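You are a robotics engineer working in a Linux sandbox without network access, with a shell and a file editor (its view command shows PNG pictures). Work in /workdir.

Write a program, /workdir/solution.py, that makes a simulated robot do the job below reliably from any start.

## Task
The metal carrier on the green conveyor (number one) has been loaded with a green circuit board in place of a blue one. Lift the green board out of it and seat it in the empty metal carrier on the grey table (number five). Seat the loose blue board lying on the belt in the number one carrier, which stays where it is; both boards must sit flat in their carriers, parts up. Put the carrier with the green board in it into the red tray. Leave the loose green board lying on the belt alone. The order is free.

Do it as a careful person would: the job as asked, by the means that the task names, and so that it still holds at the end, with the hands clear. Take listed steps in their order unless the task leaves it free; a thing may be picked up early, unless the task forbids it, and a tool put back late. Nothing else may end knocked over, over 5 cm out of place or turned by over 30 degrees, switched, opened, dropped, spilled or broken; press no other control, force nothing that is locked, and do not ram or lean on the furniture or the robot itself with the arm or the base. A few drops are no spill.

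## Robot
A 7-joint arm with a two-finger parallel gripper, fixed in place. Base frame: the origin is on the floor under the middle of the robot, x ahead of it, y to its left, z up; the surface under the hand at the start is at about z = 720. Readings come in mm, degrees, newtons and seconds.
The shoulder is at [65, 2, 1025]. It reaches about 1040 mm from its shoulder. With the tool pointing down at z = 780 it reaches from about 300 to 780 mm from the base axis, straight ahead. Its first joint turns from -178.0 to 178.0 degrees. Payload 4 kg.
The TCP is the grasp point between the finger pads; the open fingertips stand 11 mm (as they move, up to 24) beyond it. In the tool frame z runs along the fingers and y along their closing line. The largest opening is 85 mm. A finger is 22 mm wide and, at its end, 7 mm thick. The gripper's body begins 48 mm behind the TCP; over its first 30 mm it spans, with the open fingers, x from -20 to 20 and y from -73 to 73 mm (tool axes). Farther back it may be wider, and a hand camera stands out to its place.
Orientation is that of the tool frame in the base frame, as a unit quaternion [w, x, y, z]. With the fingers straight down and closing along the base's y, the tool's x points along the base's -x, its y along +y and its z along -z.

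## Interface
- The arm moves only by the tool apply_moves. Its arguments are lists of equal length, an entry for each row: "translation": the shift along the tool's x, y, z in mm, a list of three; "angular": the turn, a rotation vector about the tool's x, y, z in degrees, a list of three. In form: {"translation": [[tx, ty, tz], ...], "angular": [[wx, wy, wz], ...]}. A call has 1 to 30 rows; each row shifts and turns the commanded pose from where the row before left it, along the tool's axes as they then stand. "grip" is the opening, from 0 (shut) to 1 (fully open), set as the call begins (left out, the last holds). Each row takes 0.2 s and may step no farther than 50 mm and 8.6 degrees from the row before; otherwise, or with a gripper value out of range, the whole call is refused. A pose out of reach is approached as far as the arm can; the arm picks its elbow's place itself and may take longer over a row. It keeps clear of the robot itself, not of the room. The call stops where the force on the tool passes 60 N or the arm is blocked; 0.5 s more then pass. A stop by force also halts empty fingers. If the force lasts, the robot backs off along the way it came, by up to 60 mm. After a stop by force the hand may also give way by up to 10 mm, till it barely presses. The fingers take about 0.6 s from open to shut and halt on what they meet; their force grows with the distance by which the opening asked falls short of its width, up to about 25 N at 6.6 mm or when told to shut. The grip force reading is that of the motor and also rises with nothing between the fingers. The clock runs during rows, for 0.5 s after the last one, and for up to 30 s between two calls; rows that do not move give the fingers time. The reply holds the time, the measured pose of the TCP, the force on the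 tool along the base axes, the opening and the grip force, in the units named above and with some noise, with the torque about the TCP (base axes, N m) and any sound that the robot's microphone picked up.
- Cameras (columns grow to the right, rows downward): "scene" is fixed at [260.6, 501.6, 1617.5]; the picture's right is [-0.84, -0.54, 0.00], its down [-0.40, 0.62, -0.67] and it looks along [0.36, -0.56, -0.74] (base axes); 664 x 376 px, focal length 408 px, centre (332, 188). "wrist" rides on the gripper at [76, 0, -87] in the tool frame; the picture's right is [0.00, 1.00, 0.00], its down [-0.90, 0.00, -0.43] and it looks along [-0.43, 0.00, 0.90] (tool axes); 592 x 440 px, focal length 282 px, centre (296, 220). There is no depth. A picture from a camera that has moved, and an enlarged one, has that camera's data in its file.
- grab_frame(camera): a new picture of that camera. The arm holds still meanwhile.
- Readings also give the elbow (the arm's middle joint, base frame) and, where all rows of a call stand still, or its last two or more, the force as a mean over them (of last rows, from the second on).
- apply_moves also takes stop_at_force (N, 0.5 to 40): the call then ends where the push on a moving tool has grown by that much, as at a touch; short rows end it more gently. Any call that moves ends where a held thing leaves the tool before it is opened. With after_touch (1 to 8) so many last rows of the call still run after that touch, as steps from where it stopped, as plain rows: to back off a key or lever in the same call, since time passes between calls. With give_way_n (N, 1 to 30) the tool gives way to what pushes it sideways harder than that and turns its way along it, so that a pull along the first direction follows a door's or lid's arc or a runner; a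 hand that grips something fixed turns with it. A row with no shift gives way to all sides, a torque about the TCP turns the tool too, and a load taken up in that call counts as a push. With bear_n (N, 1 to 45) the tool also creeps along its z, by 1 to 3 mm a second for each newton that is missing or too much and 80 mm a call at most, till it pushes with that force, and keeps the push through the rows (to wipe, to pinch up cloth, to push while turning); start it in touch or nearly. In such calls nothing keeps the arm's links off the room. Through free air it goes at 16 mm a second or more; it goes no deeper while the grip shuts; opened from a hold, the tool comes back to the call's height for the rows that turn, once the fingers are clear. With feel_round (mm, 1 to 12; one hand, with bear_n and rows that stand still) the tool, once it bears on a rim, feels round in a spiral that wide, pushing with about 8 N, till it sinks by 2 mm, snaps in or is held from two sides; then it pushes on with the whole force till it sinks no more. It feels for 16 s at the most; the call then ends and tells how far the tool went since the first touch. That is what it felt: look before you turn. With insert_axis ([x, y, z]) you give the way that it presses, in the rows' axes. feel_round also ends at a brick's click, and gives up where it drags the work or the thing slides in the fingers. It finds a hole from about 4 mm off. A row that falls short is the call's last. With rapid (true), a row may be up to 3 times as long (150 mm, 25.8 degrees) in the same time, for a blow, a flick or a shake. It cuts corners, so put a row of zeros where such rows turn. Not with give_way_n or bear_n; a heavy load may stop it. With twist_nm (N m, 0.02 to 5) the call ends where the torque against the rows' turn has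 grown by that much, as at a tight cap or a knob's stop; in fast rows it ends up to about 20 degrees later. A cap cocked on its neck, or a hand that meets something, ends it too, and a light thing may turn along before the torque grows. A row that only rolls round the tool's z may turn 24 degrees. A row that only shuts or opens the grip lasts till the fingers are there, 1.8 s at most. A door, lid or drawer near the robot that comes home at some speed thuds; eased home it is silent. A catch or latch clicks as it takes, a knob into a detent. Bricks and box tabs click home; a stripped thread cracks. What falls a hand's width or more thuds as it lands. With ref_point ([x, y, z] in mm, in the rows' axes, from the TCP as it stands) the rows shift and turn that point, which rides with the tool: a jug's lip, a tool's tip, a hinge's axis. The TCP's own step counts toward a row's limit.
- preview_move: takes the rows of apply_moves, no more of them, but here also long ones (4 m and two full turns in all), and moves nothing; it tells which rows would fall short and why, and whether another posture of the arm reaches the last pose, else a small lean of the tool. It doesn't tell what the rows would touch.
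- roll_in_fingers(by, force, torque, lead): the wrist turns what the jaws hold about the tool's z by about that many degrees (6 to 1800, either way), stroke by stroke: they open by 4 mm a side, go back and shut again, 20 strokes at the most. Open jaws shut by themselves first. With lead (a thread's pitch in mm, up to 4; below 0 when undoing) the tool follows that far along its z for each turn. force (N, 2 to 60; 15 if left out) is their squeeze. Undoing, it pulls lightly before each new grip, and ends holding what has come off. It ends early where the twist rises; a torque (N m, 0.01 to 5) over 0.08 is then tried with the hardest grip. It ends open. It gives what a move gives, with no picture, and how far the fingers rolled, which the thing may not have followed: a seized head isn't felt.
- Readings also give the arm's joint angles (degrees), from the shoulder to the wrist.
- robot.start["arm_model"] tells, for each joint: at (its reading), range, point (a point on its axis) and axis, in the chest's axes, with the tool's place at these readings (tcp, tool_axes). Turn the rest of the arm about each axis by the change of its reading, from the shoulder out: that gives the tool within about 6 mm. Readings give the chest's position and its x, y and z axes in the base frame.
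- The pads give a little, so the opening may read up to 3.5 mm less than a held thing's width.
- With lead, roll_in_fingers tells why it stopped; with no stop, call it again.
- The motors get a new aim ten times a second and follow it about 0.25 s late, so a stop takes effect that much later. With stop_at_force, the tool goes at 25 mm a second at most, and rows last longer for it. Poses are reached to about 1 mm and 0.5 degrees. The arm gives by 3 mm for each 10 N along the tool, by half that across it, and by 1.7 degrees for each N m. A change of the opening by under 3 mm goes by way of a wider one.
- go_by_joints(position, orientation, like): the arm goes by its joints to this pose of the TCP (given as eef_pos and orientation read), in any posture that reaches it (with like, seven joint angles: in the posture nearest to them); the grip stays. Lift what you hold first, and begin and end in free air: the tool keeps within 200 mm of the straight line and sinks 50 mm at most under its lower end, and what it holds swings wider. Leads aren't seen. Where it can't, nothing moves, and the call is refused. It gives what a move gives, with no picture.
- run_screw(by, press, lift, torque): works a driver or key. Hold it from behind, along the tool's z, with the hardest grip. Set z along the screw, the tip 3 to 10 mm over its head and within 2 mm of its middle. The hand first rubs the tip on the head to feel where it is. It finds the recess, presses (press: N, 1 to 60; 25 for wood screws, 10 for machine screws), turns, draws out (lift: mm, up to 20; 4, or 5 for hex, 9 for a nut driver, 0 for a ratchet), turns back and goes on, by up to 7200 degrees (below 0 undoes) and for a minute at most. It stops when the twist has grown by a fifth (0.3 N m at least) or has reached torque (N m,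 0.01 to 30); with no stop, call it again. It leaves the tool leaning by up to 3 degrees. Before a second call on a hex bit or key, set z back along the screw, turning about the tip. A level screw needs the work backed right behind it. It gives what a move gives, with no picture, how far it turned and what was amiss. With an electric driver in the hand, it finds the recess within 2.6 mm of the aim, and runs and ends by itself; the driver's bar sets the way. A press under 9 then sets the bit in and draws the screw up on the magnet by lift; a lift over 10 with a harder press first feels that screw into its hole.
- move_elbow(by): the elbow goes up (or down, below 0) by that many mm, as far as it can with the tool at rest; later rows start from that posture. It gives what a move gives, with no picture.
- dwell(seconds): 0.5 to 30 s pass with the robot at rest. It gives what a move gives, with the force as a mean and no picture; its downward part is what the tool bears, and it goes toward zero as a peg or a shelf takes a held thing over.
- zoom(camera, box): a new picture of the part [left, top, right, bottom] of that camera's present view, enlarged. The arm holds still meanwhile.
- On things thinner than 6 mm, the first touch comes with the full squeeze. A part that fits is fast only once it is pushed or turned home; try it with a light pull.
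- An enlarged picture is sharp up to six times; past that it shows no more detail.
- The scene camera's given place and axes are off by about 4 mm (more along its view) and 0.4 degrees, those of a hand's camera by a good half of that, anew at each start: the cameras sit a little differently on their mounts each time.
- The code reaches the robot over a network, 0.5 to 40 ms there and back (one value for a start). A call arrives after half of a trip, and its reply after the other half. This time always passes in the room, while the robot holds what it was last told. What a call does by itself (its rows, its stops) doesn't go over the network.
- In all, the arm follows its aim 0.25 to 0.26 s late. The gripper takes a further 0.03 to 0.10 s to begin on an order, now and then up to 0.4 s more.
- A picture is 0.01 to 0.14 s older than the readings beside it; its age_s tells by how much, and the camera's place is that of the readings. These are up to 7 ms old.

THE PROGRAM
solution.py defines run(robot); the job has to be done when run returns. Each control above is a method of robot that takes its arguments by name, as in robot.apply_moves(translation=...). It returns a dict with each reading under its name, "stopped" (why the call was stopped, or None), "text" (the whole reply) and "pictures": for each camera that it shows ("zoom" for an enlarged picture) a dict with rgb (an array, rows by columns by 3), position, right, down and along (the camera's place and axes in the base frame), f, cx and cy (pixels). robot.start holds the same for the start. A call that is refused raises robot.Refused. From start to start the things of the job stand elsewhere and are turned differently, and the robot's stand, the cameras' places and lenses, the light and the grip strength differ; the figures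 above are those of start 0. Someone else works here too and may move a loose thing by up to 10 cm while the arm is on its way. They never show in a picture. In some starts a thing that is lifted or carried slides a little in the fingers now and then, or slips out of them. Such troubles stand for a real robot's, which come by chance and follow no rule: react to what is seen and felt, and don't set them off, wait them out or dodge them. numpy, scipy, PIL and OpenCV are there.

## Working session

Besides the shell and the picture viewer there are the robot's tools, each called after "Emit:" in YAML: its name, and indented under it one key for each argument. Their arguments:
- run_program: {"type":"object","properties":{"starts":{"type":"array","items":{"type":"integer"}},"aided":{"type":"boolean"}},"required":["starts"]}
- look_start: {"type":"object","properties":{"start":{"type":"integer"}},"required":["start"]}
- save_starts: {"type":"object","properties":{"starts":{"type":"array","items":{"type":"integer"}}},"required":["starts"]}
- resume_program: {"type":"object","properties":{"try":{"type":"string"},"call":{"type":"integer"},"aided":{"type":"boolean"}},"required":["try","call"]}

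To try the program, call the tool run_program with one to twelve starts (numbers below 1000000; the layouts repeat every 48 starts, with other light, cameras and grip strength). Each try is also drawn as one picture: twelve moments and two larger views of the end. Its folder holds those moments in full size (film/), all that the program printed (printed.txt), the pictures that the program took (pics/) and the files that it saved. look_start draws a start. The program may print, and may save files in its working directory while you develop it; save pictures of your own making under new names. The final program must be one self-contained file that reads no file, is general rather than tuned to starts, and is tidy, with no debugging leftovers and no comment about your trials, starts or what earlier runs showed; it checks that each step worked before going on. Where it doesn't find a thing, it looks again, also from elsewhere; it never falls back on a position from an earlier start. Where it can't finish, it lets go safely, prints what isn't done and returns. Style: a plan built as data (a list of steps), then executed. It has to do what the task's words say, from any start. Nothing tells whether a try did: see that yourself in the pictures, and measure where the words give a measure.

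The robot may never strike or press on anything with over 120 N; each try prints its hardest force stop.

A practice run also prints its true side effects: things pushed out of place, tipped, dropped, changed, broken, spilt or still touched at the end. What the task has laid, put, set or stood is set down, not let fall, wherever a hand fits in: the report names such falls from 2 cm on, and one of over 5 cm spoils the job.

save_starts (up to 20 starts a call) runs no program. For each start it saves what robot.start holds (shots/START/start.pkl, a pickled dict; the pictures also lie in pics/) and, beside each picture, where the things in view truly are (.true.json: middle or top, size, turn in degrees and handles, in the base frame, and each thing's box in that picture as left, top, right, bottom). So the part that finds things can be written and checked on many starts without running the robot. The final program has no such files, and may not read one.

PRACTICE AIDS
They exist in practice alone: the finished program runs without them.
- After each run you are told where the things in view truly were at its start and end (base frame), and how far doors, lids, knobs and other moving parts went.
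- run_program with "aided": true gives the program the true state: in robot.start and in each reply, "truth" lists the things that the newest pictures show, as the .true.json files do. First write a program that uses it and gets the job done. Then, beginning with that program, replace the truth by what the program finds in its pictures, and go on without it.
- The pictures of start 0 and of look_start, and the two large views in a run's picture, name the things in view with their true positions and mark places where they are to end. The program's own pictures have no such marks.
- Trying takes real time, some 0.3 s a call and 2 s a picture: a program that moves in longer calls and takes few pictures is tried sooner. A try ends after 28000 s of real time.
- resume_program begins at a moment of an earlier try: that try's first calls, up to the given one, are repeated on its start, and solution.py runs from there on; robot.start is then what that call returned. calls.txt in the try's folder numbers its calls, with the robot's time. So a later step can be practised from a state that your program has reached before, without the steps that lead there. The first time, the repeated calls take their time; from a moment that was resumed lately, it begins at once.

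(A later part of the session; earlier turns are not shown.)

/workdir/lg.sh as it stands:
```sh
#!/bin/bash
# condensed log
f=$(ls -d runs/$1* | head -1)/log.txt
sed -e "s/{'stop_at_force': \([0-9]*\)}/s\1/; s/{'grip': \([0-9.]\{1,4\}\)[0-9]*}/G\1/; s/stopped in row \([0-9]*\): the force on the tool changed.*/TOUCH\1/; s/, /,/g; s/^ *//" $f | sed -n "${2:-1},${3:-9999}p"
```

View /workdir/runs/027_start71/film.png

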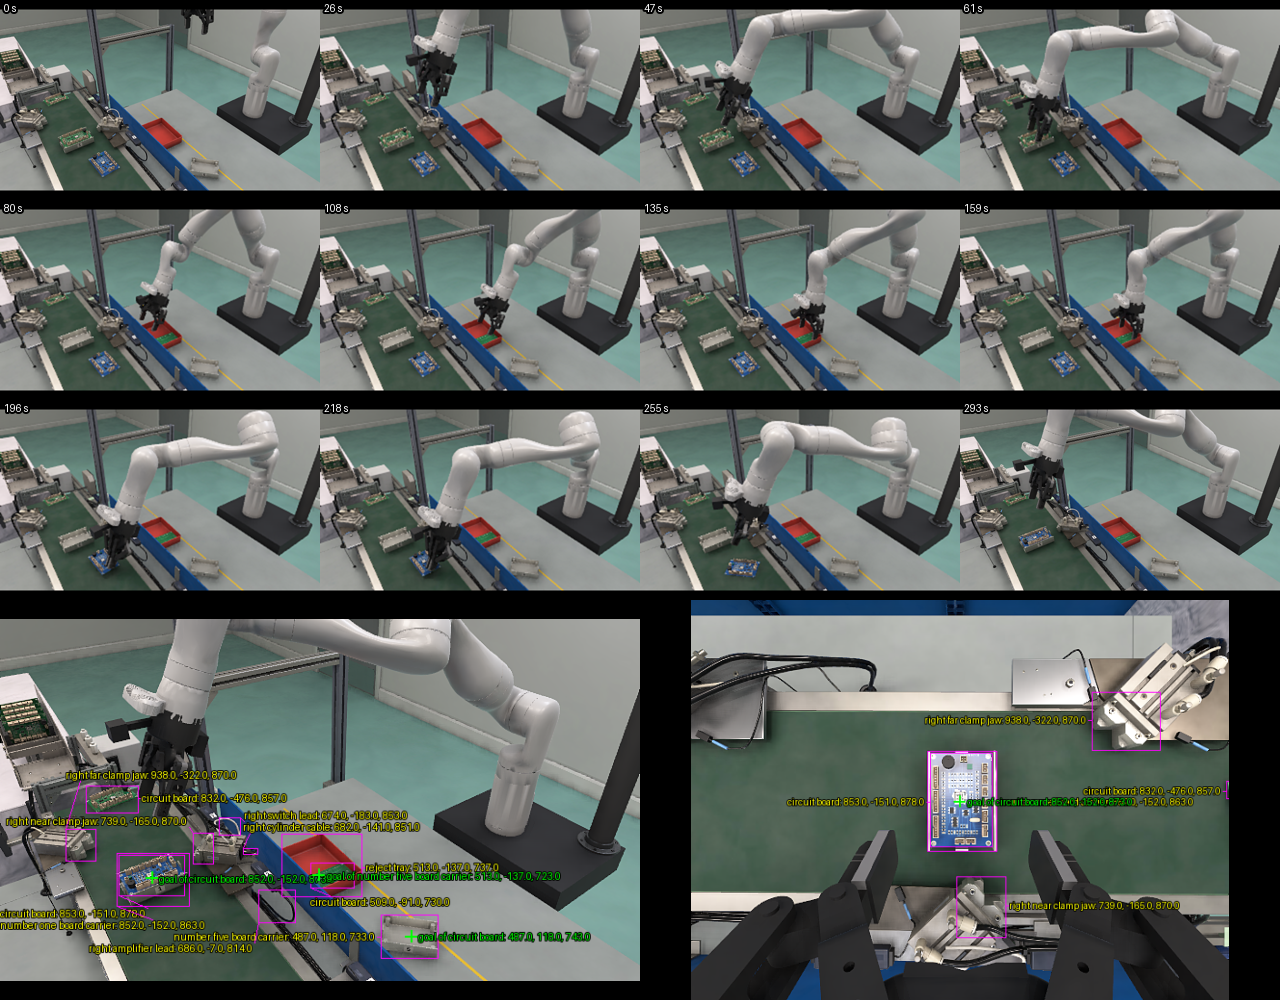

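```bash
cd /workdir; ./lg.sh 027_start76 | grep -v '^sweep' | grep -B9 -A9 'did not work: stopped' | cut -c1-165; echo; ./lg.sh 027_start80 | grep -v '^sweep' | grep -B4 -A5 'has moved' | cut -c1-150; echo;  ./lg.sh 027_start79 | grep -v '^sweep' | grep -B7 -A3 'has moved' | cut -c1-150
```

```text
#35 t88 n5 s5 [471.4,310.3,746.2] F[0.0,0.5,0.0] g81.9 q[79,61,61,120,-107,43,80]  
#36 t90 n3 G0.0 [471.3,310.4,746.5] F[-0.4,0.9,-0.4] g68.0 q[79,61,61,120,-107,44,80]  
#37 t91 n7  [471.8,310.6,756.4] F[0.5,0.6,-1.0] g68.0 q[79,60,62,120,-104,43,79]  
#38 t95 n11  [454.7,272.3,792.2] F[-0.3,0.1,-1.1] g68.0 q[79,53,65,126,-101,43,84]  
L13 carrier q0.83 (468.2 280.1 765.8 y-60.2 t0.3) from (468.3 280.3 765.7 y-60.1 t0.0) s2.8
INHAND True [ 0.14 -0.12  0.13] [-0.06  0.28 -0.1 ]
#40 t96 n2 s5 [454.9,272.3,786.7] F[0.0,-0.9,-0.8] g68.0 q[78,54,65,127,-102,44,85]  
#41 t98 n10 s5 [455.2,273.3,770.4] F[-0.8,-0.2,5.8] g1.9 q[78,56,63,127,-106,44,87] TOUCH8
#42 t101 n8  [454.5,273.7,797.3] F[-0.4,0.2,-0.5] g0.0 q[79,52,65,126,-99,42,83] stopped in row 8: the held thing left the tool; the commande 
did not work: stopped in row 8: the held thing left the tool; the commanded pose is now the measured one
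ease the arm
#43 t106 n22  [453.6,273.9,1069.0] F[-0.1,0.0,-1.0] g0.0 q[102,32,100,102,-46,64,38]  
#44 t108 n0  [463.2,29.7,1070.1] F[-0.1,-0.1,0.0] g0.0 q[50,13,58,93,-12,75,9]  
find what has slipped
#45 t111 n0 {'by': -39.59709573157261} [463.2,29.9,1070.0] F[0.2,-0.2,-0.2] g0.0 q[64,26,90,94,-29,82,27]  
#46 t114 n13  [408.3,239.4,922.1] F[0.0,-0.1,-0.2] g0.0 q[91,21,72,129,-56,30,56]  
L14 carrier q0.08 (475.7 267.6 720.1 y-54.2 t3.9) from (468.8 281.1 720.0 y-60.1 t0.0) s2.9
#48 t116 n5  [409.6,239.9,1001.6] F[-0.5,0.4,-0.2] g0.0 q[112,15,94,120,-32,40,34]  
L15 carrier q0.89 (485.4 256.3 719.9 y-52.1 t0.2) from (486.2 256.8 720.0 y-51.9 t0.0) s3.0

#91 t184 n5  [807.2,-105.1,994.7] F[0.3,-1.1,-0.6] g53.5 q[5,42,31,73,-49,37,44]  
L30 carrier q0.81 (853.7 -206.3 850.4 y90.0 t0.0) from (855.1 -206.1 850.0 y90.0 t0.0) s3.0
#94 t187 n5  [810.1,-105.0,913.4] F[-0.7,-0.3,-0.7] g53.5 q[1,46,22,78,-56,27,53]  
L31 carrier q0.85 (853.8 -206.0 850.6 y89.9 t0.0) from (853.8 -206.5 850.0 y90.0 t0.0) s3.0
did not work: carrier one has moved
seat the blue board in carrier one
#96 t188 n2  [811.0,-104.9,914.8] F[0.7,0.1,-1.1] g53.5 q[1,46,22,79,-56,26,54]  
L32 carrier q0.80 (854.0 -206.2 850.5 y90.0 t0.1) from (854.0 -206.5 850.0 y90.0 t0.0) s3.0
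#98 t190 n8  [847.5,-207.4,921.6] F[-0.1,-0.4,0.1] g53.5 q[-9,54,24,61,-54,38,53]  
L33 board q0.79 (855.2 -206.7 897.5 y-89.8 t0.3) from (855.0 -206.7 897.0 y-89.9 t0.3) s3.1

#83 t166 n4  [494.2,-116.0,781.4] F[-1.2,-0.2,0.0] g67.8 q[4,52,55,117,-81,66,145]  
#84 t168 n7 s5 [493.3,-117.0,758.5] F[0.3,0.6,0.1] g67.8 q[3,55,53,117,-84,65,148]  
#85 t169 n5 s5 [492.7,-115.6,746.2] F[-0.1,0.9,-0.4] g67.8 q[2,56,52,118,-86,65,150]  
#86 t170 n3 G0.0 [492.5,-115.6,746.3] F[-0.2,0.2,-0.2] g53.5 q[2,56,52,118,-86,65,150]  
#87 t172 n7  [492.7,-115.8,756.2] F[-0.3,1.1,-1.0] g53.5 q[3,55,53,118,-85,66,148]  
#88 t174 n6  [519.6,-113.8,788.1] F[-0.1,0.3,-0.9] g53.5 q[5,53,54,110,-78,68,142]  
L23 carrier q0.87 (488.8 12.0 721.4 y-41.7 t1.5) from (482.2 2.5 720.0 y-39.2 t0.0) s2.9
did not work: carrier five has moved
seat the green board in carrier five
#90 t176 n4  [473.6,-105.3,796.7] F[0.6,0.0,-0.8] g53.5 q[5,49,56,118,-76,68,145]  
L24 carrier q0.81 (489.2 12.5 721.1 y-42.0 t1.7) from (488.8 12.0 721.4 y-41.7 t1.5) s2.8
```

```bash
cd /workdir && ls && wc -l src/*.py && cat src/g_layout.py
```

```text
build.py
bviews.pkl
clamp.py
dev.py
e1.py
e2.py
e3.py
e4.py
e5.py
e6.py
e7.py
e8.py
e9.py
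ed.py
geom1.py
geom2.py
hmap.npz
jr.py
k2.py
kin.py
lg.sh
lib0.py
lines.py
m.py
mkres.py
mont.py
old
ov.py
pics
runs
sh.py
shots
solution.py
src
src_bak_019
src_bak_020
src_bak_024
start0
sweep.py
t1.py
t10.py
t11.py
t12.py
t13.py
t14.py
t15.py
t16.py
t2.py
t3.py
t4.py
t5.py
t6.py
t7.py
t8.py
t9.py
tab.py
tab2.py
tools.py
v
   83 src/a_geo.py
   66 src/b_models.py
  137 src/c_cell.py
  177 src/d_vision.py
   57 src/e_marks.py
  173 src/f_arm.py
  172 src/g_layout.py
  405 src/h_job.py
  219 src/i_plan.py
   68 src/z_dev.py
 1557 total


# ---------------------------------------------------------------- where the things lie, and the room they leave

Thing = namedtuple('Thing', 'label model colour surfaces rests grips', defaults=[()])
THINGS = {'one': Thing('carrier one', CARRIER, None, (BELT,), (0,)),
          'five': Thing('carrier five', CARRIER, None, (TABLE,), (0,), BY_WALLS + BY_ONE_WALL),
          'tray': Thing('the red tray', TRAY, None, (TABLE,), (0,)),
          'green': Thing('the green board', BOARD, 'green', (TABLE, BELT), (PINS, SEAT), ANY_BOARD_GRIP),
          'blue': Thing('the blue board', BOARD, 'blue', (BELT, TABLE), (PINS, SEAT), ANY_BOARD_GRIP),
          'spare': Thing('the loose green board', BOARD, 'green', (BELT,), (PINS,)),
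          'green back': Thing('the overturned green board', BACK, 'green', (TABLE, BELT), (0, 15, 30), BY_EDGES),
          'blue back': Thing('the overturned blue board', BACK, 'blue', (BELT, TABLE), (0, 15, 30), BY_EDGES)}
DUE = {'five': 'green', 'one': 'blue'}
OTHER_SIDE = {'green': 'green back', 'green back': 'green', 'blue': 'blue back', 'blue back': 'blue'}
SPOTS = {TABLE: ((-150, -125, -100), range(-700, -120, 25)), BELT: ((215, 235, 255, 275), range(-600, 250, 25))}
FARTHEST_SPOT = {TABLE: 500, BELT: 270}

Target = namedtuple('Target', 'pose merit')
Goal = namedtuple('Goal', 'targets into outlook', defaults=(None, None))
Choice = namedtuple('Choice', 'score grip target')


def margin(points, blocks):
    """1 where the points are well clear of the blocks, 0 where they all but touch."""
    return max(0.0, clearance(points, blocks, 12) - 2) / 10


class Layout:
    """The cell's frame, the poses of the things in it, and poses of the hand that have given trouble."""

    def __init__(self, cell, poses, shunned=()):
        self.cell, self.poses, self.shunned = cell, poses, list(shunned)

    def surface_under(self, pose):
        return BELT if (inv(self.cell) @ pose)[0, 3] > 70 else TABLE

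    def to_bank(self, pose, surface):
        """The shift across the cell that brings a pose well over a surface."""
        x = (inv(self.cell) @ pose)[0, 3]
        return shift(*(self.cell[:3, 0] * (np.clip(x, *BANKS[surface]) - x)))

    def in_tray(self, pose):
        return 'tray' in self.poses and (np.abs((inv(self.poses['tray']) @ pose)[:2, 3]) < (70, 50)).all()

    def rest_under(self, name, pose):
        """The level at which the thing would lie flat, at or near this pose."""
        floor = self.surface_under(pose) + TRAY_FLOOR * (name != 'tray' and self.in_tray(pose))
        return min((floor + rest for rest in THINGS[name].rests), key=lambda level: abs(level - pose[2, 3]))

    def lies_flat(self, name, pose, within=1.4):
        return np.abs(put(pose, underside(THINGS[name].model))[:, 2] - self.rest_under(name, pose)).max() < within

    def stack(self, name):
        """The thing, with the board or carrier that lies right on or under it."""
        def bears(carrier, board):
            place = (inv(self.poses[carrier]) @ self.poses[board])[:3, 3]
            return carrier in DUE and THINGS[board].colour and (np.abs(place - SEAT * UP) < (42, 58, 17)).all()

        return [other for other in self.poses if other == name or bears(name, other) or bears(other, name)]

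    def is_burdened(self, carrier):
        """Whether a board lies or leans on the carrier."""
        block = blocks_at(self.poses[carrier], [(0, 0, *CARRIER.size[:2], 0, 60)])
        return any(clearance(put(pose, skin([underside(BOARD)])), block, 1) < 1
                   for name, pose in self.poses.items() if THINGS[name].colour)

    def blocks(self, *skip):
        things = [blocks_at(pose, solid(THINGS[name].model)) for name, pose in self.poses.items() if name not in skip]
        return np.vstack([blocks_at(self.cell, FURNITURE), *things])

    def way_out(self, name, room):
        """The least free shift on the level that gives a loose board this much room from the furniture."""
        points, blocks = put(raised(self.poses[name], 8), skin([underside(BOARD)], 3)), self.blocks(name)
        loose = THINGS[name].model is BOARD and len(self.stack(name)) == 1 and tilt_of(self.poses[name]) < 5
        if not loose or clearance(points, blocks_at(self.cell, FURNITURE), room) >= room:
            return shift()
        ways = (shift(*put(turn(z=angle), (length, 0, 0))) for length in range(5, 60, 5) for angle in range(0, 360, 45))
        return next((way for way in ways if clearance(put(way, points), blocks, room + 2) >= room + 2), shift())

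    def ease(self, tool, opening, blocks):
        """From 0 to 1, how much room arm and hand have in a pose."""
        arm = arm_ease(tool)
        if arm <= 0:
            return 0.0
        hand = put(tool, hand_points(round(opening)))
        troubles = sum(apart(tool, other) < 25 and np.linalg.norm(twist(inv(tool) @ other)) < 13
                       for other in self.shunned)
        above_floor = np.clip((hand[:, 2].min() - self.surface_under(tool)) / 2, 0, 1)
        return arm * margin(hand, blocks) * above_floor * 0.75 ** troubles

    def takes(self, name, grips):
        """The grips, each as deep as a carrier under the thing allows, and rated for its room and its bite."""
        pose, blocks, rated = self.poses[name], self.blocks(*self.stack(name)), []
        bed = [block for other in self.stack(name) if other != name and other in DUE
               for block in blocks_at(self.poses[other], CARRIER_PARTS)]
        for tool, width, merit in grips:
            tips = put(tool, np.vstack([tip_points(width + gap) for gap in (0, SPREAD / 2, SPREAD)]))
            rise = sinking(put(pose, tips), bed) if bed else 0
            bite = THINGS[name].model.size[2] - tips[:, 2].min() - rise
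            tool = shift(z=rise) @ tool
            merit *= np.clip((bite - 5) / 3, 0, 1) * self.ease(pose @ tool, width + SPREAD, blocks)
            rated.append(Grip(tool, width, merit))
        return rated

    def choose(self, name, grips, goal):
        """The grip and target that leave most room, also for what is to follow."""
        model, grips = THINGS[name].model, sorted(grips, key=lambda grip: -grip.merit)
        blocks = self.blocks(goal.into, *(self.stack(name) if model is CARRIER else [name]))
        shape, best = skin([outline(model)]), Choice(0.0, None, None)
        for target in sorted(goal.targets, key=lambda target: -target.merit):
            if grips[0].merit * target.merit <= best.score:
                break
            merit, here = target.merit * margin(put(target.pose, shape), blocks), best
            for grip in grips:
                if grip.merit * merit <= here.score:
                    break
                score = grip.merit * merit * self.ease(target.pose @ grip.tool, grip.width + SLACK, blocks)
                if score > here.score:
                    here = Choice(score, grip, target.pose)
            if goal.outlook and here is not best:
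                outlook = goal.outlook(Layout(self.cell, {**self.poses, name: target.pose}, self.shunned))
                here = here._replace(score=here.score * outlook)
            if here.score > best.score:
                best = here
        return best

    def seats(self, board):
        carrier = next(carrier for carrier in DUE if DUE[carrier] == board)
        return Goal([Target(self.poses[carrier] @ flat(0, 0, SEAT, yaw), 1.0) for yaw in (0, 180)], carrier)

    def tray_places(self, _):
        lengthwise = itertools.product((0, -10, 10), (0, -4, 4), (90, 80, 100, 70, 110))
        crosswise = itertools.product((0, -12, 12, -22, 22), [0], [0])
        return Goal([Target(self.poses['tray'] @ flat(x, y, TRAY_FLOOR, yaw + flip),
                            1 - (abs(x) + abs(y) + abs(yaw - 90) / 5) / 200)
                     for x, y, yaw in (*lengthwise, *crosswise) for flip in (0, 180)])

    def free_spots(self, name):
        """Places on the surface under a thing, the nearer and the less turned the better."""
        thing, pose = THINGS[name], self.poses[name]
        surface = self.surface_under(pose) if thing.model is BOARD else TABLE
        spots = [self.cell @ flat(x, y, surface + thing.rests[0], yaw)
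                 for x, y, yaw in itertools.product(*SPOTS[surface], range(0, 360, 15))]
        reach = FARTHEST_SPOT[surface] + min(apart(spot, pose) for spot in spots)
        return Goal([Target(spot, np.exp(-(apart(spot, pose) + abs(wrap(yaw_of(spot) - yaw_of(pose)))) / 900))
                     for spot in spots if apart(spot, pose) < reach and not self.in_tray(spot)])

    def handy_spots(self, name, least=0.0):
        """Free spots, rated by how handy the thing would lie there; those not over a least value do not count."""
        def outlook(layout):
            handiness = layout.handiness(name)
            return handiness if handiness > least else 0.0

        return self.free_spots(name)._replace(outlook=outlook)

    def upended(self, name):
        """Poses in which an overturned board stands on one end, past upright, with room to tip over."""
        pose, blocks, shape, targets = self.poses[name], self.blocks(name), skin([underside(BOARD)]), []
        for end, swing, along in itertools.product((0, 180), range(-135, 181, 45), (-20, -47)):
            foot = flat(*pose[:2, 3], self.surface_under(pose), yaw_of(pose) + end + swing) @ shift(y=along)
            room = margin(put(foot @ shift(y=47), shape), blocks)
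            targets.append(Target(foot @ turn(x=-112) @ flat(0, -47, -11, end), room * (1 - abs(swing) / 450)))
        return Goal(targets)

    def handiness(self, name):
        """From 0 to 1, how well a board can be seated or turned back where it lies, or a carrier loaded and lifted."""
        if THINGS[name].model is BACK:
            return self.choose(name, self.takes(name, FOR_TURNING), self.upended(name)).score
        if name in DUE:
            return self.handiness(DUE[name]) * max(grip.merit for grip in self.takes(name, BY_WALLS))
        return self.choose(name, self.takes(name, BY_ROWS), self.seats(name)).score
```

```bash
cd /workdir && cat src/h_job.py src/i_plan.py
```

```text
# ---------------------------------------------------------------- the robot at work

STATIONS = {TABLE: [(-45, -400), (-45, -200), (-45, -600), (-140, -300), (-140, -550)],
            BELT: [(190, -450), (190, -100), (190, 150), (150, -280), (190, -620)]}
STATION_HEIGHT, STATION_LEAN = {TABLE: 1110.0, BELT: 1160.0}, {TABLE: 5.0, BELT: EYE_TILT}
AGREED, HANDY, CAUGHT = 0.55, 0.4, 5.0


class Mover:
    """Moves the hand and its load about the cell."""

    def __init__(self, robot):
        self.robot, self.arm = robot, Arm(robot)
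        self.poses = {}
        self.layout = Layout(None, self.poses)
        self.loaded, self.astray = set(), set()
        self.held, self.grip = None, None
        self.cramped, self.inspected = False, False

    def face(self, name):
        """What a thing is known by in a picture: a loaded carrier by its board."""
        return DUE[name] if name in self.loaded else name

    def note(self, name, pose):
        self.poses[name] = pose
        for carrier in self.loaded:
            if name == carrier:
                self.poses[DUE[carrier]] = pose @ shift(z=SEAT)
            elif name == DUE[carrier]:
                self.poses[carrier] = pose @ shift(z=-SEAT)

    def load(self):
        """The corners of each thing that the hand holds, in the tool frame."""
        return [put(inv(self.arm.tool) @ self.poses[name], outline(THINGS[name].model))
                for name in {self.held, self.face(self.held)} if name]

    def body(self):
        hand = hand_points(round(min(self.arm.opening, WIDEST)))
        return np.vstack([hand, skin(self.load())]) if self.held else hand

    def obstacles(self):
        return np.vstack([self.layout.blocks(self.held, self.face(self.held)), blocks_at(self.layout.cell, LOW_AIR)])

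    def run_through(self, poses, **options):
        """Follow the poses. Tells whether a touch ended a guarded move; any other stop ends the step."""
        self.inspected = False
        self.arm.follow(poses, **options)
        if self.held:
            self.note(self.held, self.arm.tool @ inv(self.grip.tool))
            if 'left the tool' in (self.arm.stopped or '') or self.arm.opening < self.grip.width - 6:
                self.dropped()
        if self.arm.stopped and not options:
            self.layout.shunned.append(poses[-1])
            self.cramped = True
            raise Again(self.arm.stopped)
        return bool(self.arm.stopped)

    def dropped(self):
        name, pose, self.held = self.held, self.poses[self.held], None
        self.astray.add(name)
        self.note(name, flat(*pose[:2, 3], self.layout.surface_under(pose) + THINGS[name].rests[0], yaw_of(pose)))
        self.back_up(30)
        self.arm.grip(WIDEST)
        raise Again(f'{THINGS[name].label} slipped out of the fingers')

    def corners(self, start, goal):
        """The ends, over the start and over the goal, of the lowest free way between them."""
        body, blocks, routes = self.body(), self.obstacles(), []
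        for height in min(start[2, 3], goal[2, 3]) + np.arange(0, 380, 10):
            corners = [raised(pose, max(0, height - pose[2, 3])) for pose in (start, goal)]
            way = [within_reach(corners[0])] + leg(*corners, 35)
            routes.append((min(clearance(put(pose, body), blocks, 18) for pose in way), -height, corners))
            if routes[-1][0] >= 18:
                break
        room, _, corners = max(routes, key=lambda route: route[:2])
        if room < 2:
            raise Again('no free way for the hand')
        return corners

    def go(self, goal):
        """Up, across and down to the goal. A load goes straight over the gap between belt and table."""
        stops, surface = [self.arm.aim], self.layout.surface_under(goal)
        if self.held and surface != self.layout.surface_under(self.arm.aim):
            stops += self.corners(stops[0], self.layout.to_bank(self.poses[self.held], surface) @ stops[0])
        stops += [*self.corners(stops[-1], goal), goal]
        poses = [pose for a, b in zip(stops, stops[1:]) for pose in leg(a, b, 35)] + [within_reach(goal)]
        self.arm.set_elbow(poses)
        self.run_through(poses)

    def settle(self, goal, within):
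        """Short, guarded moves till the hand stands within a tolerance of the goal. False at a touch."""
        for _ in range(5):
            if self.run_through(leg(self.arm.aim, goal, 5, reach=False) or [goal], stop_at_force=5):
                return False
            if np.abs((self.arm.tool - goal)[:3, 3]).max() < within:
                break
        return True

    def feel_down(self, goal, pace):
        self.run_through(leg(self.arm.aim, goal, pace, reach=False), stop_at_force=3)

    def back_up(self, height, pace=6):
        self.run_through(leg(self.arm.aim, raised(self.arm.aim, height), pace, reach=False))

    def let_go(self, opening):
        self.held = None
        self.arm.grip(opening)
        self.back_up(35)

    def let_go_inside_rim(self):
        """Fingertips that are spread inside a carrier's rim would drag it along, so they leave it barely open."""
        self.held = None
        self.arm.grip(self.grip.width + EASED)
        self.back_up(4.5, 2.5)
        self.let_go(self.grip.width + SPREAD)


class Looker(Mover):
    """Finds and measures the things with the hand camera."""

    def __init__(self, robot):
        super().__init__(robot)
        self.lens = robot.start['pictures']['wrist']
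        self.eye = inv(self.arm.tool) @ View(self.lens).pose
        self.mount, self.calibrated = np.eye(4), False
        self.view, self.portraits = self.preview(self.arm.tool), {}

    def screens(self, tool, load=True):
        return [put(tool, part) for part in finger_parts(self.arm.opening) + (self.load() if load else [])]

    def preview(self, tool):
        """The camera as it would stand with the hand in a pose, to tell what it would show."""
        place = zip(('right', 'down', 'along', 'position'), (tool @ self.eye)[:3].T)
        return View({**self.lens, **dict(place)}, self.mount, self.screens(tool))

    def look(self, model=None, pose=None, border=18, load=True):
        """A new picture, enlarged on a part if one is given; the load is masked in it unless it is the subject."""
        if model is None:
            picture = self.robot.grab_frame(camera='wrist')['pictures']['wrist']
        else:
            sight = self.preview(self.arm.tool)
            pixels, size = sight.project(put(pose, outline(model))), np.array(sight.rgb.shape[1::-1])
            extent = np.ptp(pixels, axis=0) + 2 * border * sight.scale(pose)
            half = size / 2 * np.clip((extent / size).max(), 1 / 6, 1)
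            middle = np.clip((pixels.min(0) + pixels.max(0)) / 2, half, size - half)
            box = [int(round(limit)) for limit in (*(middle - half), *(middle + half))]
            picture = self.robot.zoom(camera='wrist', box=box)['pictures']['zoom']
        self.view = View(picture, self.mount, self.screens(self.arm.tool, load))
        return self.view

    def vantage(self, name, like):
        """A free pose, turned like the given one, that shows most of a thing and keeps a load low over a surface."""
        points = put(self.poses[name], THINGS[name].model.edges[::3, :3])
        sight, body, blocks, options = self.preview(like), self.body(), self.obstacles(), []
        sides = (0, -20, 20, -32, 32) if self.held else [0]
        for distance, ahead, aside in itertools.product((190, 240, 300, 380), (0, 12, 22, 28), sides):
            offset = points.mean(0) - put(sight.pose @ turn(ahead, aside), (0, 0, distance))
            tool = within_reach(shift(*offset) @ like, 340, 715)
            merit = (sight.shows(put(like @ inv(tool), points)).mean() - distance / 1500 - np.hypot(ahead, aside) / 300
                     + clearance(put(tool, body), blocks, 18) / 9)
            if self.held:
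                overhang = self.layout.to_bank(tool @ inv(self.grip.tool), self.layout.surface_under(self.poses[name]))
                merit -= apart(overhang, shift()) / 40 + tool[2, 3] / 600 + apart(tool, self.arm.tool) / 2000
            options.append((merit, tool))
        return max(options, key=lambda option: option[0])[1]

    def overhead(self, name):
        """A turn of the hand in which the camera looks straight down on a thing."""
        near = apart(self.arm.tool, self.poses[name]) < 60
        return aimed(heading_of(self.arm.tool) if near else angle_of(self.poses[name][:3, 3] - SHOULDER), EYE_TILT)

    def recognise(self, name, guess, least=AGREED):
        """Where the last picture shows the thing at or near a guess, or None."""
        thing = THINGS[name]
        agreed, pose = locate(self.view, thing.model, guess)
        if agreed < least and name in self.portraits:
            agreed, pose = locate_by_print(self.view, *self.portraits[name])
        if agreed < least or thing.model is BACK and not is_plain(self.view, pose):
            return None
        return pose if not thing.colour or colour_of(self.view, pose) == thing.colour else None

    def confirm(self, name, guess, least=AGREED):
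        """Look closely for a thing near a guess, and note its pose if it is there."""
        model = THINGS[name].model
        self.look(model, guess)
        pose = self.recognise(name, guess, least)
        if pose is None or self.mistaken(name, pose):
            return False
        if self.layout.lies_flat(name, pose, 1.4 if self.calibrated else 9):
            place = self.view.ground(self.view.project(pose[:3, 3]), self.layout.rest_under(name, pose))
            pose = fit(self.view, model, flat(*place, yaw_of(pose)), 3, (2.4 * model.slack,))[1]
            if model is BOARD and self.view.shows(put(pose, underside(BOARD))).all():
                self.portraits[name] = self.view, pose
        self.note(name, pose)
        return True

    def mistaken(self, name, pose):
        """Whether a green board that was seen is the other one."""
        if name == 'spare':
            return pose[2, 3] > BELT + SEAT / 2
        if name != 'green' or self.layout.surface_under(pose) == TABLE:
            return False
        if 'green' not in self.poses:
            return pose[2, 3] < BELT + SEAT / 2
        return apart(pose, self.poses['green']) > min(200, apart(pose, self.poses.get('spare', shift())))

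    def scan(self, names, surface):
        """Look for things on a surface in one wide picture. Gives the names of those that were found."""
        view, (xs, ys), found = self.look(), ZONES[surface], []

        def allowed(points):
            x, y, _ = np.moveaxis(put(inv(self.layout.cell), points), -1, 0)
            return (x > xs[0]) & (x < xs[1]) & (y > ys[0]) & (y < ys[1])

        for name in names:
            thing, options = THINGS[name], []
            for rest in thing.rests:
                middle = flat(*view.ground(view.centre * (1, 0.7), surface + rest), 0)
                options += sweep(view, thing.model, middle, 350, 180, thing.model.grain, allowed)
            guesses = [pose for score, pose in sorted(options, key=lambda option: -option[0])
                       if score > thing.model.likely and not self.mistaken(name, pose)
                       and (not thing.colour or colour_of(view, pose) == thing.colour)]
            if any(self.confirm(name, guess) for guess in guesses[:3]):
                found.append(name)
        return found

    def search(self, names, surface, also=()):
        """Go from station to station till the things are found. Gives the names of those that were not."""
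        for x, y in STATIONS[surface]:
            if names:
                like = self.arm.tool if self.held else aimed(yaw_of(self.layout.cell), STATION_LEAN[surface])
                offset = put(self.layout.cell, (x, y, STATION_HEIGHT[surface])) - (like @ self.eye)[:3, 3]
                self.go(within_reach(shift(*offset) @ like, 340, 715))
                found = self.scan([*names, *also], surface)
                names, also = ([name for name in group if name not in found] for group in (names, also))
        return names

    def hunt(self, name):
        """Look round for a thing, then everywhere; for a board, on both its sides. Gives the name of what was found."""
        last, sides = self.poses[name], [name, OTHER_SIDE[name]] if name in OTHER_SIDE else [name]
        surfaces = sorted(THINGS[name].surfaces, key=lambda surface: surface != self.layout.surface_under(last))
        around = [shift(x, y) @ last for x, y in itertools.product((0, -75, 75), repeat=2)]
        self.go(within_reach(raised(self.arm.aim, 80), 340, 715))
        for side in sides:
            spots = around if THINGS[side].model is BOARD else []
            if self.scan([side], surfaces[0]) or any(self.confirm(side, spot) for spot in spots):
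                return side
        for surface, side in itertools.product(surfaces, sides):
            if not self.search([side], surface):
                return side
        raise Lost(f'{THINGS[name].label} is nowhere to be seen')

    def find(self, name, like=None):
        """Measure a thing anew from close by, wherever it has got to."""
        name = self.face(name)
        thing = THINGS[name]
        self.go(self.vantage(name, self.overhead(name) if like is None else like))
        if self.confirm(name, self.poses[name], thing.model.sure):
            return
        if self.hunt(name) != name:
            del self.poses[name]
            self.astray.add(OTHER_SIDE[name])
            raise Again(f'{thing.label} has turned over')
        self.go(self.vantage(name, self.overhead(name) if like is None else like))
        if not self.confirm(name, self.poses[name]):
            raise Again(f'{thing.label} cannot be made out')

    def revisit(self, name, like):
        """Measure a thing anew; if it has moved, the step has to be planned anew."""
        planned = self.poses[name]
        self.find(name, like)
        change = inv(planned) @ self.poses[name]
        if np.linalg.norm(change[:3, 3]) > 5 or np.linalg.norm(twist(change)) > 4:
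            raise Again(f'{THINGS[name].label} has moved')

    def regard_load(self, border=18):
        """Measure how the held thing sits in the fingers. Tells whether it was seen."""
        name = self.face(self.held)
        self.look(THINGS[name].model, self.poses[name], border, load=False)
        for sag, pitch in itertools.product((0, 6), (0, -7, 7, -14, 14)):
            guess = raised(self.arm.tool @ turn(y=pitch) @ inv(self.arm.tool) @ self.poses[name], -sag)
            pose = self.recognise(name, guess)
            if pose is not None:
                self.note(name, pose)
                self.grip = self.grip._replace(tool=inv(self.poses[self.held]) @ self.arm.tool)
                return True
        return False

    def check_seat(self, carrier):
        """Look whether the board lies on the carrier's posts, inside its rim."""
        board = DUE[carrier]
        self.loaded.discard(carrier)
< truncated lines 295-297 >
...flat(carrier, pose @ shift(z=-SEAT))
        agreed, rim = fit(self.view, RIM, pose @ shift(z=-SEAT), 3 if level else 6)
        inside = (np.abs(put(inv(rim) @ pose, underside(BOARD)) - SEAT * UP) < (32.8, 48.8, 1.6)).all()
        if inside and agreed > (0.35 if level else RIM.sure):
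            self.loaded.add(carrier)
            self.note(board, pose)
        return carrier in self.loaded


class Handler(Looker):
    """Picks things up and sets them down. A goal is a method of Layout that lists a thing's targets."""

    def pick(self, name, grip):
        self.arm.grip(WIDEST)
        self.revisit(name, self.poses[name] @ grip.tool)
        self.arm.grip(grip.width + SPREAD)
        near, grasp = (self.poses[name] @ shift(z=height) @ grip.tool for height in (14, 0))
        self.go(raised(near, 22))
        if not (self.settle(near, 1.5) and self.settle(grasp, 0.7)):
            self.layout.shunned.append(grasp)
            self.back_up(35)
            raise Again(f'the fingers met something on their way to {THINGS[name].label}')
        self.arm.grip(0)
        if not max(0.3, grip.width - 4) < self.arm.opening < grip.width + 2.5:
            self.layout.shunned.append(grasp)
            self.let_go(grip.width + SPREAD)
            raise Again(f'the fingers did not close on {THINGS[name].label}')
        self.loaded = {carrier for carrier in self.loaded if DUE[carrier] != name}
        self.held, self.grip = name, Grip(inv(self.poses[name]) @ self.arm.tool, self.arm.opening, 1.0)
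        self.lift_off(name)

    def lift_off(self, name):
        """Raise the held thing a little. From under an overhang it is first drawn out on the level."""
        for room in 3, 12, 20:
            low = self.layout.way_out(name, room) @ self.arm.aim
            self.run_through(leg(self.arm.aim, low, 3, reach=False), stop_at_force=5)
            self.back_up(10, 2.5)
            if self.arm.burden < CAUGHT:
                return
            self.run_through(leg(self.arm.aim, low, 2.5, reach=False))
        self.let_go(self.grip.width + SLACK)
        raise Again(f'{THINGS[name].label} is caught')

    def take(self, name, grips, goal, least=0.0):
        """Have the thing in the hand, by a grip that suits the goal. False if there is no such grip."""
        if self.held not in (None, name):
            self.park()
        if not self.held:
            choice = self.layout.choose(name, self.layout.takes(name, grips), goal(self.layout, name))
            if choice.score <= least:
                return False
            self.pick(name, choice.grip)
        return True

    def aim(self, goal):
        """The best target for the thing as it is held; with none, the thing is put aside."""
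        name = self.held
        choice = self.layout.choose(name, [self.grip], goal(self.layout, name))
        if choice.grip:
            return choice.target
        if goal is Layout.free_spots:
            raise Lost(f'no place to set {THINGS[name].label} down')
        self.park()
        raise Again(f'{THINGS[name].label} cannot be brought to its place by this grip')

    def set_down(self, target):
        self.go(raised(target @ self.grip.tool, 45))
        self.regard_load()
        goal = target @ self.grip.tool
        if self.settle(raised(goal, 40), 2.5) and self.settle(raised(goal, 10), 1.5):
            self.feel_down(raised(goal, -8), 1.5)
        if self.arm.tool[2, 3] > goal[2, 3] + 18:
            self.layout.shunned.append(goal)
            self.back_up(45)
            raise Again('something is in the way')
        self.note(self.held, shift(*(self.arm.tool - goal)[:2, 3]) @ target)
        self.let_go(self.grip.width + SLACK)

    def park(self):
        self.set_down(self.aim(Layout.free_spots))

    def insert(self, carrier):
        """Line the held board up with the carrier, both seen in one picture, and lower it inside the rim."""
        board, place = self.held, inv(self.poses[carrier]) @ self.aim(Layout.seats)

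        def over(height):
            return raised(self.poses[carrier] @ place @ self.grip.tool, height)

        self.go(over(25))
        if not self.regard_load():
            self.park()
            raise Again(f'{THINGS[board].label} cannot be made out in the fingers')
        for tries_left in reversed(range(5)):
            self.settle(over(6), 1.2)
            if not self.regard_load(12):
                break
            self.view.hide([put(self.poses[board], outline(BOARD) * (1, 1, 0.14))])
            agreed, rim = locate_rim(self.view, self.poses[carrier])
            if agreed < 0.45:
                break
            self.note(carrier, rim)
            self.settle(over(5), 0.8)
            self.feel_down(over(-3), 0.8)
            tips = put(self.grip.tool, tip_points(round(self.grip.width)))[:, 2].min()
            sunk = over(POCKET)[2, 3] - self.arm.tool[2, 3]
            if sunk > (min(tips, POCKET) / 2 if tries_left else -1):
                return self.let_go_inside_rim()
        self.back_up(30)
        raise Again(f'{THINGS[board].label} does not go into {THINGS[carrier].label}')


class Job(Handler):
    """The steps of the job, each with the test of whether it is done."""

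    def find_cell(self):
        for _ in range(4):
            line = find_yellow_line(self.view)
            cell = None if line is None else find_cell(self.view, line)
            if cell is not None:
                self.layout.cell, self.cramped = cell, True
                return
            step = 40 * UP if line is None else 150 * line[:3, 1]
            self.arm.swing_to(shift(*step) @ self.arm.aim)
            self.look()
        raise Lost('the emergency stop beside the yellow line is nowhere to be seen')

    def knows_cell(self):
        return self.layout.cell is not None

    def ease_arm(self):
        """Come into an easy posture, high over the table."""
        if self.arm.tool[2, 3] < 1070:
            self.arm.follow(leg(self.arm.aim, raised(self.arm.aim, 1070 - self.arm.aim[2, 3]), 20))
        along = np.clip(put(inv(self.layout.cell), SHOULDER)[1], -400, -200)
        self.arm.swing_to(self.layout.cell @ shift(-130, along, 1070) @ aimed(0, EYE_TILT if self.held else 5))
        self.run_through([])
        self.cramped = False

    def is_at_ease(self):
        chain = self.arm.chain
        return not self.cramped and (self.inspected or chain.comfort(chain.stance(self.arm.joints)) > 0)

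    def survey(self):
        missing = (self.search([name for name in ('five', 'tray') if name not in self.poses], TABLE)
                   + self.search([name for name in ('green', 'blue') if name not in self.poses], BELT, ['spare']))
        if missing:
            raise Again('not seen: ' + ', '.join(THINGS[name].label for name in missing))
        self.note('one', self.poses['green'] @ shift(z=-SEAT))

    def knows_parts(self):
        return 'one' in self.poses

    def calibrate(self):
        """Find how the camera sits on its mount, from three views of the green board."""
        sights, corners = [], underside(BOARD)
        for swing in 40, 0, -40:
            heading = angle_of(self.poses['green'][:3, 3] - SHOULDER) + swing
            self.go(self.vantage('green', aimed(heading, EYE_TILT + 5)))
            self.look(BOARD, self.poses['green'])
            pose = self.recognise('green', self.poses['green'])
            if pose is None:
                self.find('green')
                raise Again('the green board has moved')
            sights.append((self.view.given, inv(self.view.pose) @ pose))
        rest = flat(*pose[:2, 3], BELT + SEAT, yaw_of(pose))

        def errors(values):
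            seen = [put(camera @ nudge(values[:6]) @ board, corners) for camera, board in sights]
            return np.r_[np.ravel(seen - put(rest @ nudge(values[6:]), corners)), values[:6] / (5, 5, 0.7, 5, 0.7, 0.7)]

        solved = least_squares(errors, np.zeros(9))
        if np.abs(solved.fun[:-6]).max() > 1.5:
            raise Again('the views of the green board disagree')
        self.mount, self.calibrated = nudge(solved.x[:6]), True
        self.note('green', rest @ nudge(solved.x[6:]))
        self.note('one', self.poses['green'] @ shift(z=-SEAT))

    def is_calibrated(self):
        return self.calibrated

    def recover(self):
        name = self.astray.pop()
        if name not in self.loaded or not self.check_seat(name) and len(self.layout.stack(name)) == 1:
            self.find(name)

    def misses_nothing(self):
        return not self.astray

    def lay_ready(self, name):
        """Set a thing down nearby, where the next step has room."""
        handiness = self.layout.handiness(name)
        if not self.take(name, THINGS[name].grips, partial(Layout.handy_spots, least=1.5 * handiness), handiness / 5):
            raise Lost(f'no better place for {THINGS[name].label} can be reached')
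        self.set_down(self.aim(Layout.handy_spots))
        self.find(name)

    def lies_ready(self, name):
        if name in DUE and self.layout.is_burdened(name) or name in map(DUE.get, self.loaded):
            return True
        if self.held == name:
            return abs(self.grip.width - BY_ROWS[0].width) < 5
        return self.layout.handiness(name) > HANDY

    def turn_back(self, board):
        """Take an overturned board by one end, stand it past upright on the other, and let it tip over."""
        back = OTHER_SIDE[board]
        if not self.take(back, FOR_TURNING, Layout.upended, HANDY / 2):
            return self.lay_ready(back)
        self.set_down(self.aim(Layout.upended))
        pose = self.poses.pop(back)
        self.note(board, flat(*pose[:2, 3], self.layout.surface_under(pose) + PINS, yaw_of(pose)))
        self.find(board)

    def is_parts_up(self, board):
        return board in self.poses

    def seat(self, carrier):
        board = DUE[carrier]
        if set(self.layout.stack(carrier)) - {carrier, board}:
            raise Lost(f'{THINGS[carrier].label} is not empty')
        if not self.take(board, BY_ROWS, Layout.seats):
            self.find(board)
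            raise Again(f'no way to take {THINGS[board].label}')
        self.revisit(carrier, self.aim(Layout.seats) @ self.grip.tool)
        self.insert(carrier)
        if not self.check_seat(carrier):
            raise Again(f'{THINGS[board].label} does not lie flat in {THINGS[carrier].label}')

    def is_seated(self, carrier):
        return carrier in self.loaded and (carrier == 'five' or self.layout.lies_flat(carrier, self.poses[carrier]))

    def stow(self, carrier):
        if not self.take(carrier, BY_WALLS, Layout.tray_places):
            if self.take(DUE[carrier], BY_ROWS, Layout.free_spots):
                self.park()
            raise Again(f'no way to take {THINGS[carrier].label}')
        self.go(raised(self.aim(Layout.tray_places) @ self.grip.tool, 70))
        if not self.confirm('tray', self.poses['tray'], TRAY.sure):
            self.find('tray', self.arm.tool)
        self.set_down(self.aim(Layout.tray_places))
        self.check_seat(carrier)

    def is_stowed(self, carrier):
        pose = self.poses[carrier]
        return self.held != carrier and self.layout.in_tray(pose) and self.layout.lies_flat(carrier, pose)

    def inspect(self):
        self.arm.grip(WIDEST)
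        self.find('tray')
        for carrier in DUE:
            self.check_seat(carrier)
        self.inspected = True

    def is_inspected(self):
        return self.inspected

    def withdraw(self):
        """Set down what is still held, on a free spot or else right below, and raise the hand."""
        if self.held:
            with contextlib.suppress(Again, Lost):
                self.park()
        if self.held:
            self.feel_down(raised(self.arm.aim, TABLE - self.arm.aim[2, 3]), 4)
            self.let_go(self.grip.width + SLACK)
        if self.knows_cell():
            self.run_through(leg(self.arm.aim, raised(self.arm.aim, 60), 10))


# ---------------------------------------------------------------- the plan

Step = namedtuple('Step', 'name act done things tries needs optional', defaults=((), False))
CELL_FOUND, PARTS_FOUND = 'find the cell', 'find the parts'
GREEN_UP, GREEN_SEATED = 'have the green board parts up', 'seat the green board in carrier five'
BLUE_UP, BLUE_SEATED = 'have the blue board parts up', 'seat the blue board in carrier one'
STOWED = 'put carrier five into the red tray'
PLAN = [
    Step(CELL_FOUND, Job.find_cell, Job.knows_cell, [], 2),
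    Step('ease the arm', Job.ease_arm, Job.is_at_ease, [], 12, [CELL_FOUND], optional=True),
    Step(PARTS_FOUND, Job.survey, Job.knows_parts, [], 2, [CELL_FOUND]),
    Step('calibrate the hand camera', Job.calibrate, Job.is_calibrated, [], 3, [PARTS_FOUND], optional=True),
    Step('find what has slipped', Job.recover, Job.misses_nothing, [], 16, [PARTS_FOUND], optional=True),
    Step(GREEN_UP, Job.turn_back, Job.is_parts_up, ['green'], 10, [PARTS_FOUND]),
    Step('make room round carrier five', Job.lay_ready, Job.lies_ready, ['five'], 6, [GREEN_UP], optional=True),
    Step('lay the green board ready', Job.lay_ready, Job.lies_ready, ['green'], 6, [GREEN_UP], optional=True),
    Step(GREEN_SEATED, Job.seat, Job.is_seated, ['five'], 12, [GREEN_UP]),
    Step(STOWED, Job.stow, Job.is_stowed, ['five'], 10, [GREEN_SEATED]),
    Step(BLUE_UP, Job.turn_back, Job.is_parts_up, ['blue'], 10, [PARTS_FOUND]),
    Step('lay the blue board ready', Job.lay_ready, Job.lies_ready, ['blue'], 8, [BLUE_UP], optional=True),
    Step(BLUE_SEATED, Job.seat, Job.is_seated, ['one'], 12, [BLUE_UP]),
    Step('inspect the work', Job.inspect, Job.is_inspected, [], 4, [STOWED, BLUE_SEATED]),
]


def next_step(job, tries, stuck):
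    """The first step that is not done, has what it needs and is worth a try; and the steps done before it."""
    done = set()
    for step in PLAN:
        if done.issuperset(step.needs):
            if step.done(job, *step.things):
                done.add(step.name)
            elif tries[step.name] > 0 and step.name not in stuck:
                return step, done
    return None, done


def run(robot):
    job, tries, stuck = Job(robot), {step.name: step.tries for step in PLAN}, set()
    while True:
        step, done = next_step(job, tries, stuck)
        if step is None:
            break
        tries[step.name] -= 1
        print(step.name)
        try:
            step.act(job, *step.things)
            stuck.clear()
        except (Again, robot.Refused, ValueError, cv2.error) as trouble:
            print(f'  did not work: {trouble}')
        except Lost as trouble:
            print(f'  given up for now: {trouble}')
            stuck.add(step.name)
    try:
        job.withdraw()
    except (Again, Lost, robot.Refused) as trouble:
        print(f'could not clear the hand: {trouble}')
    for step in PLAN:
        if step.name not in done and not step.optional:
            print(f'NOT DONE: {step.name}')
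```

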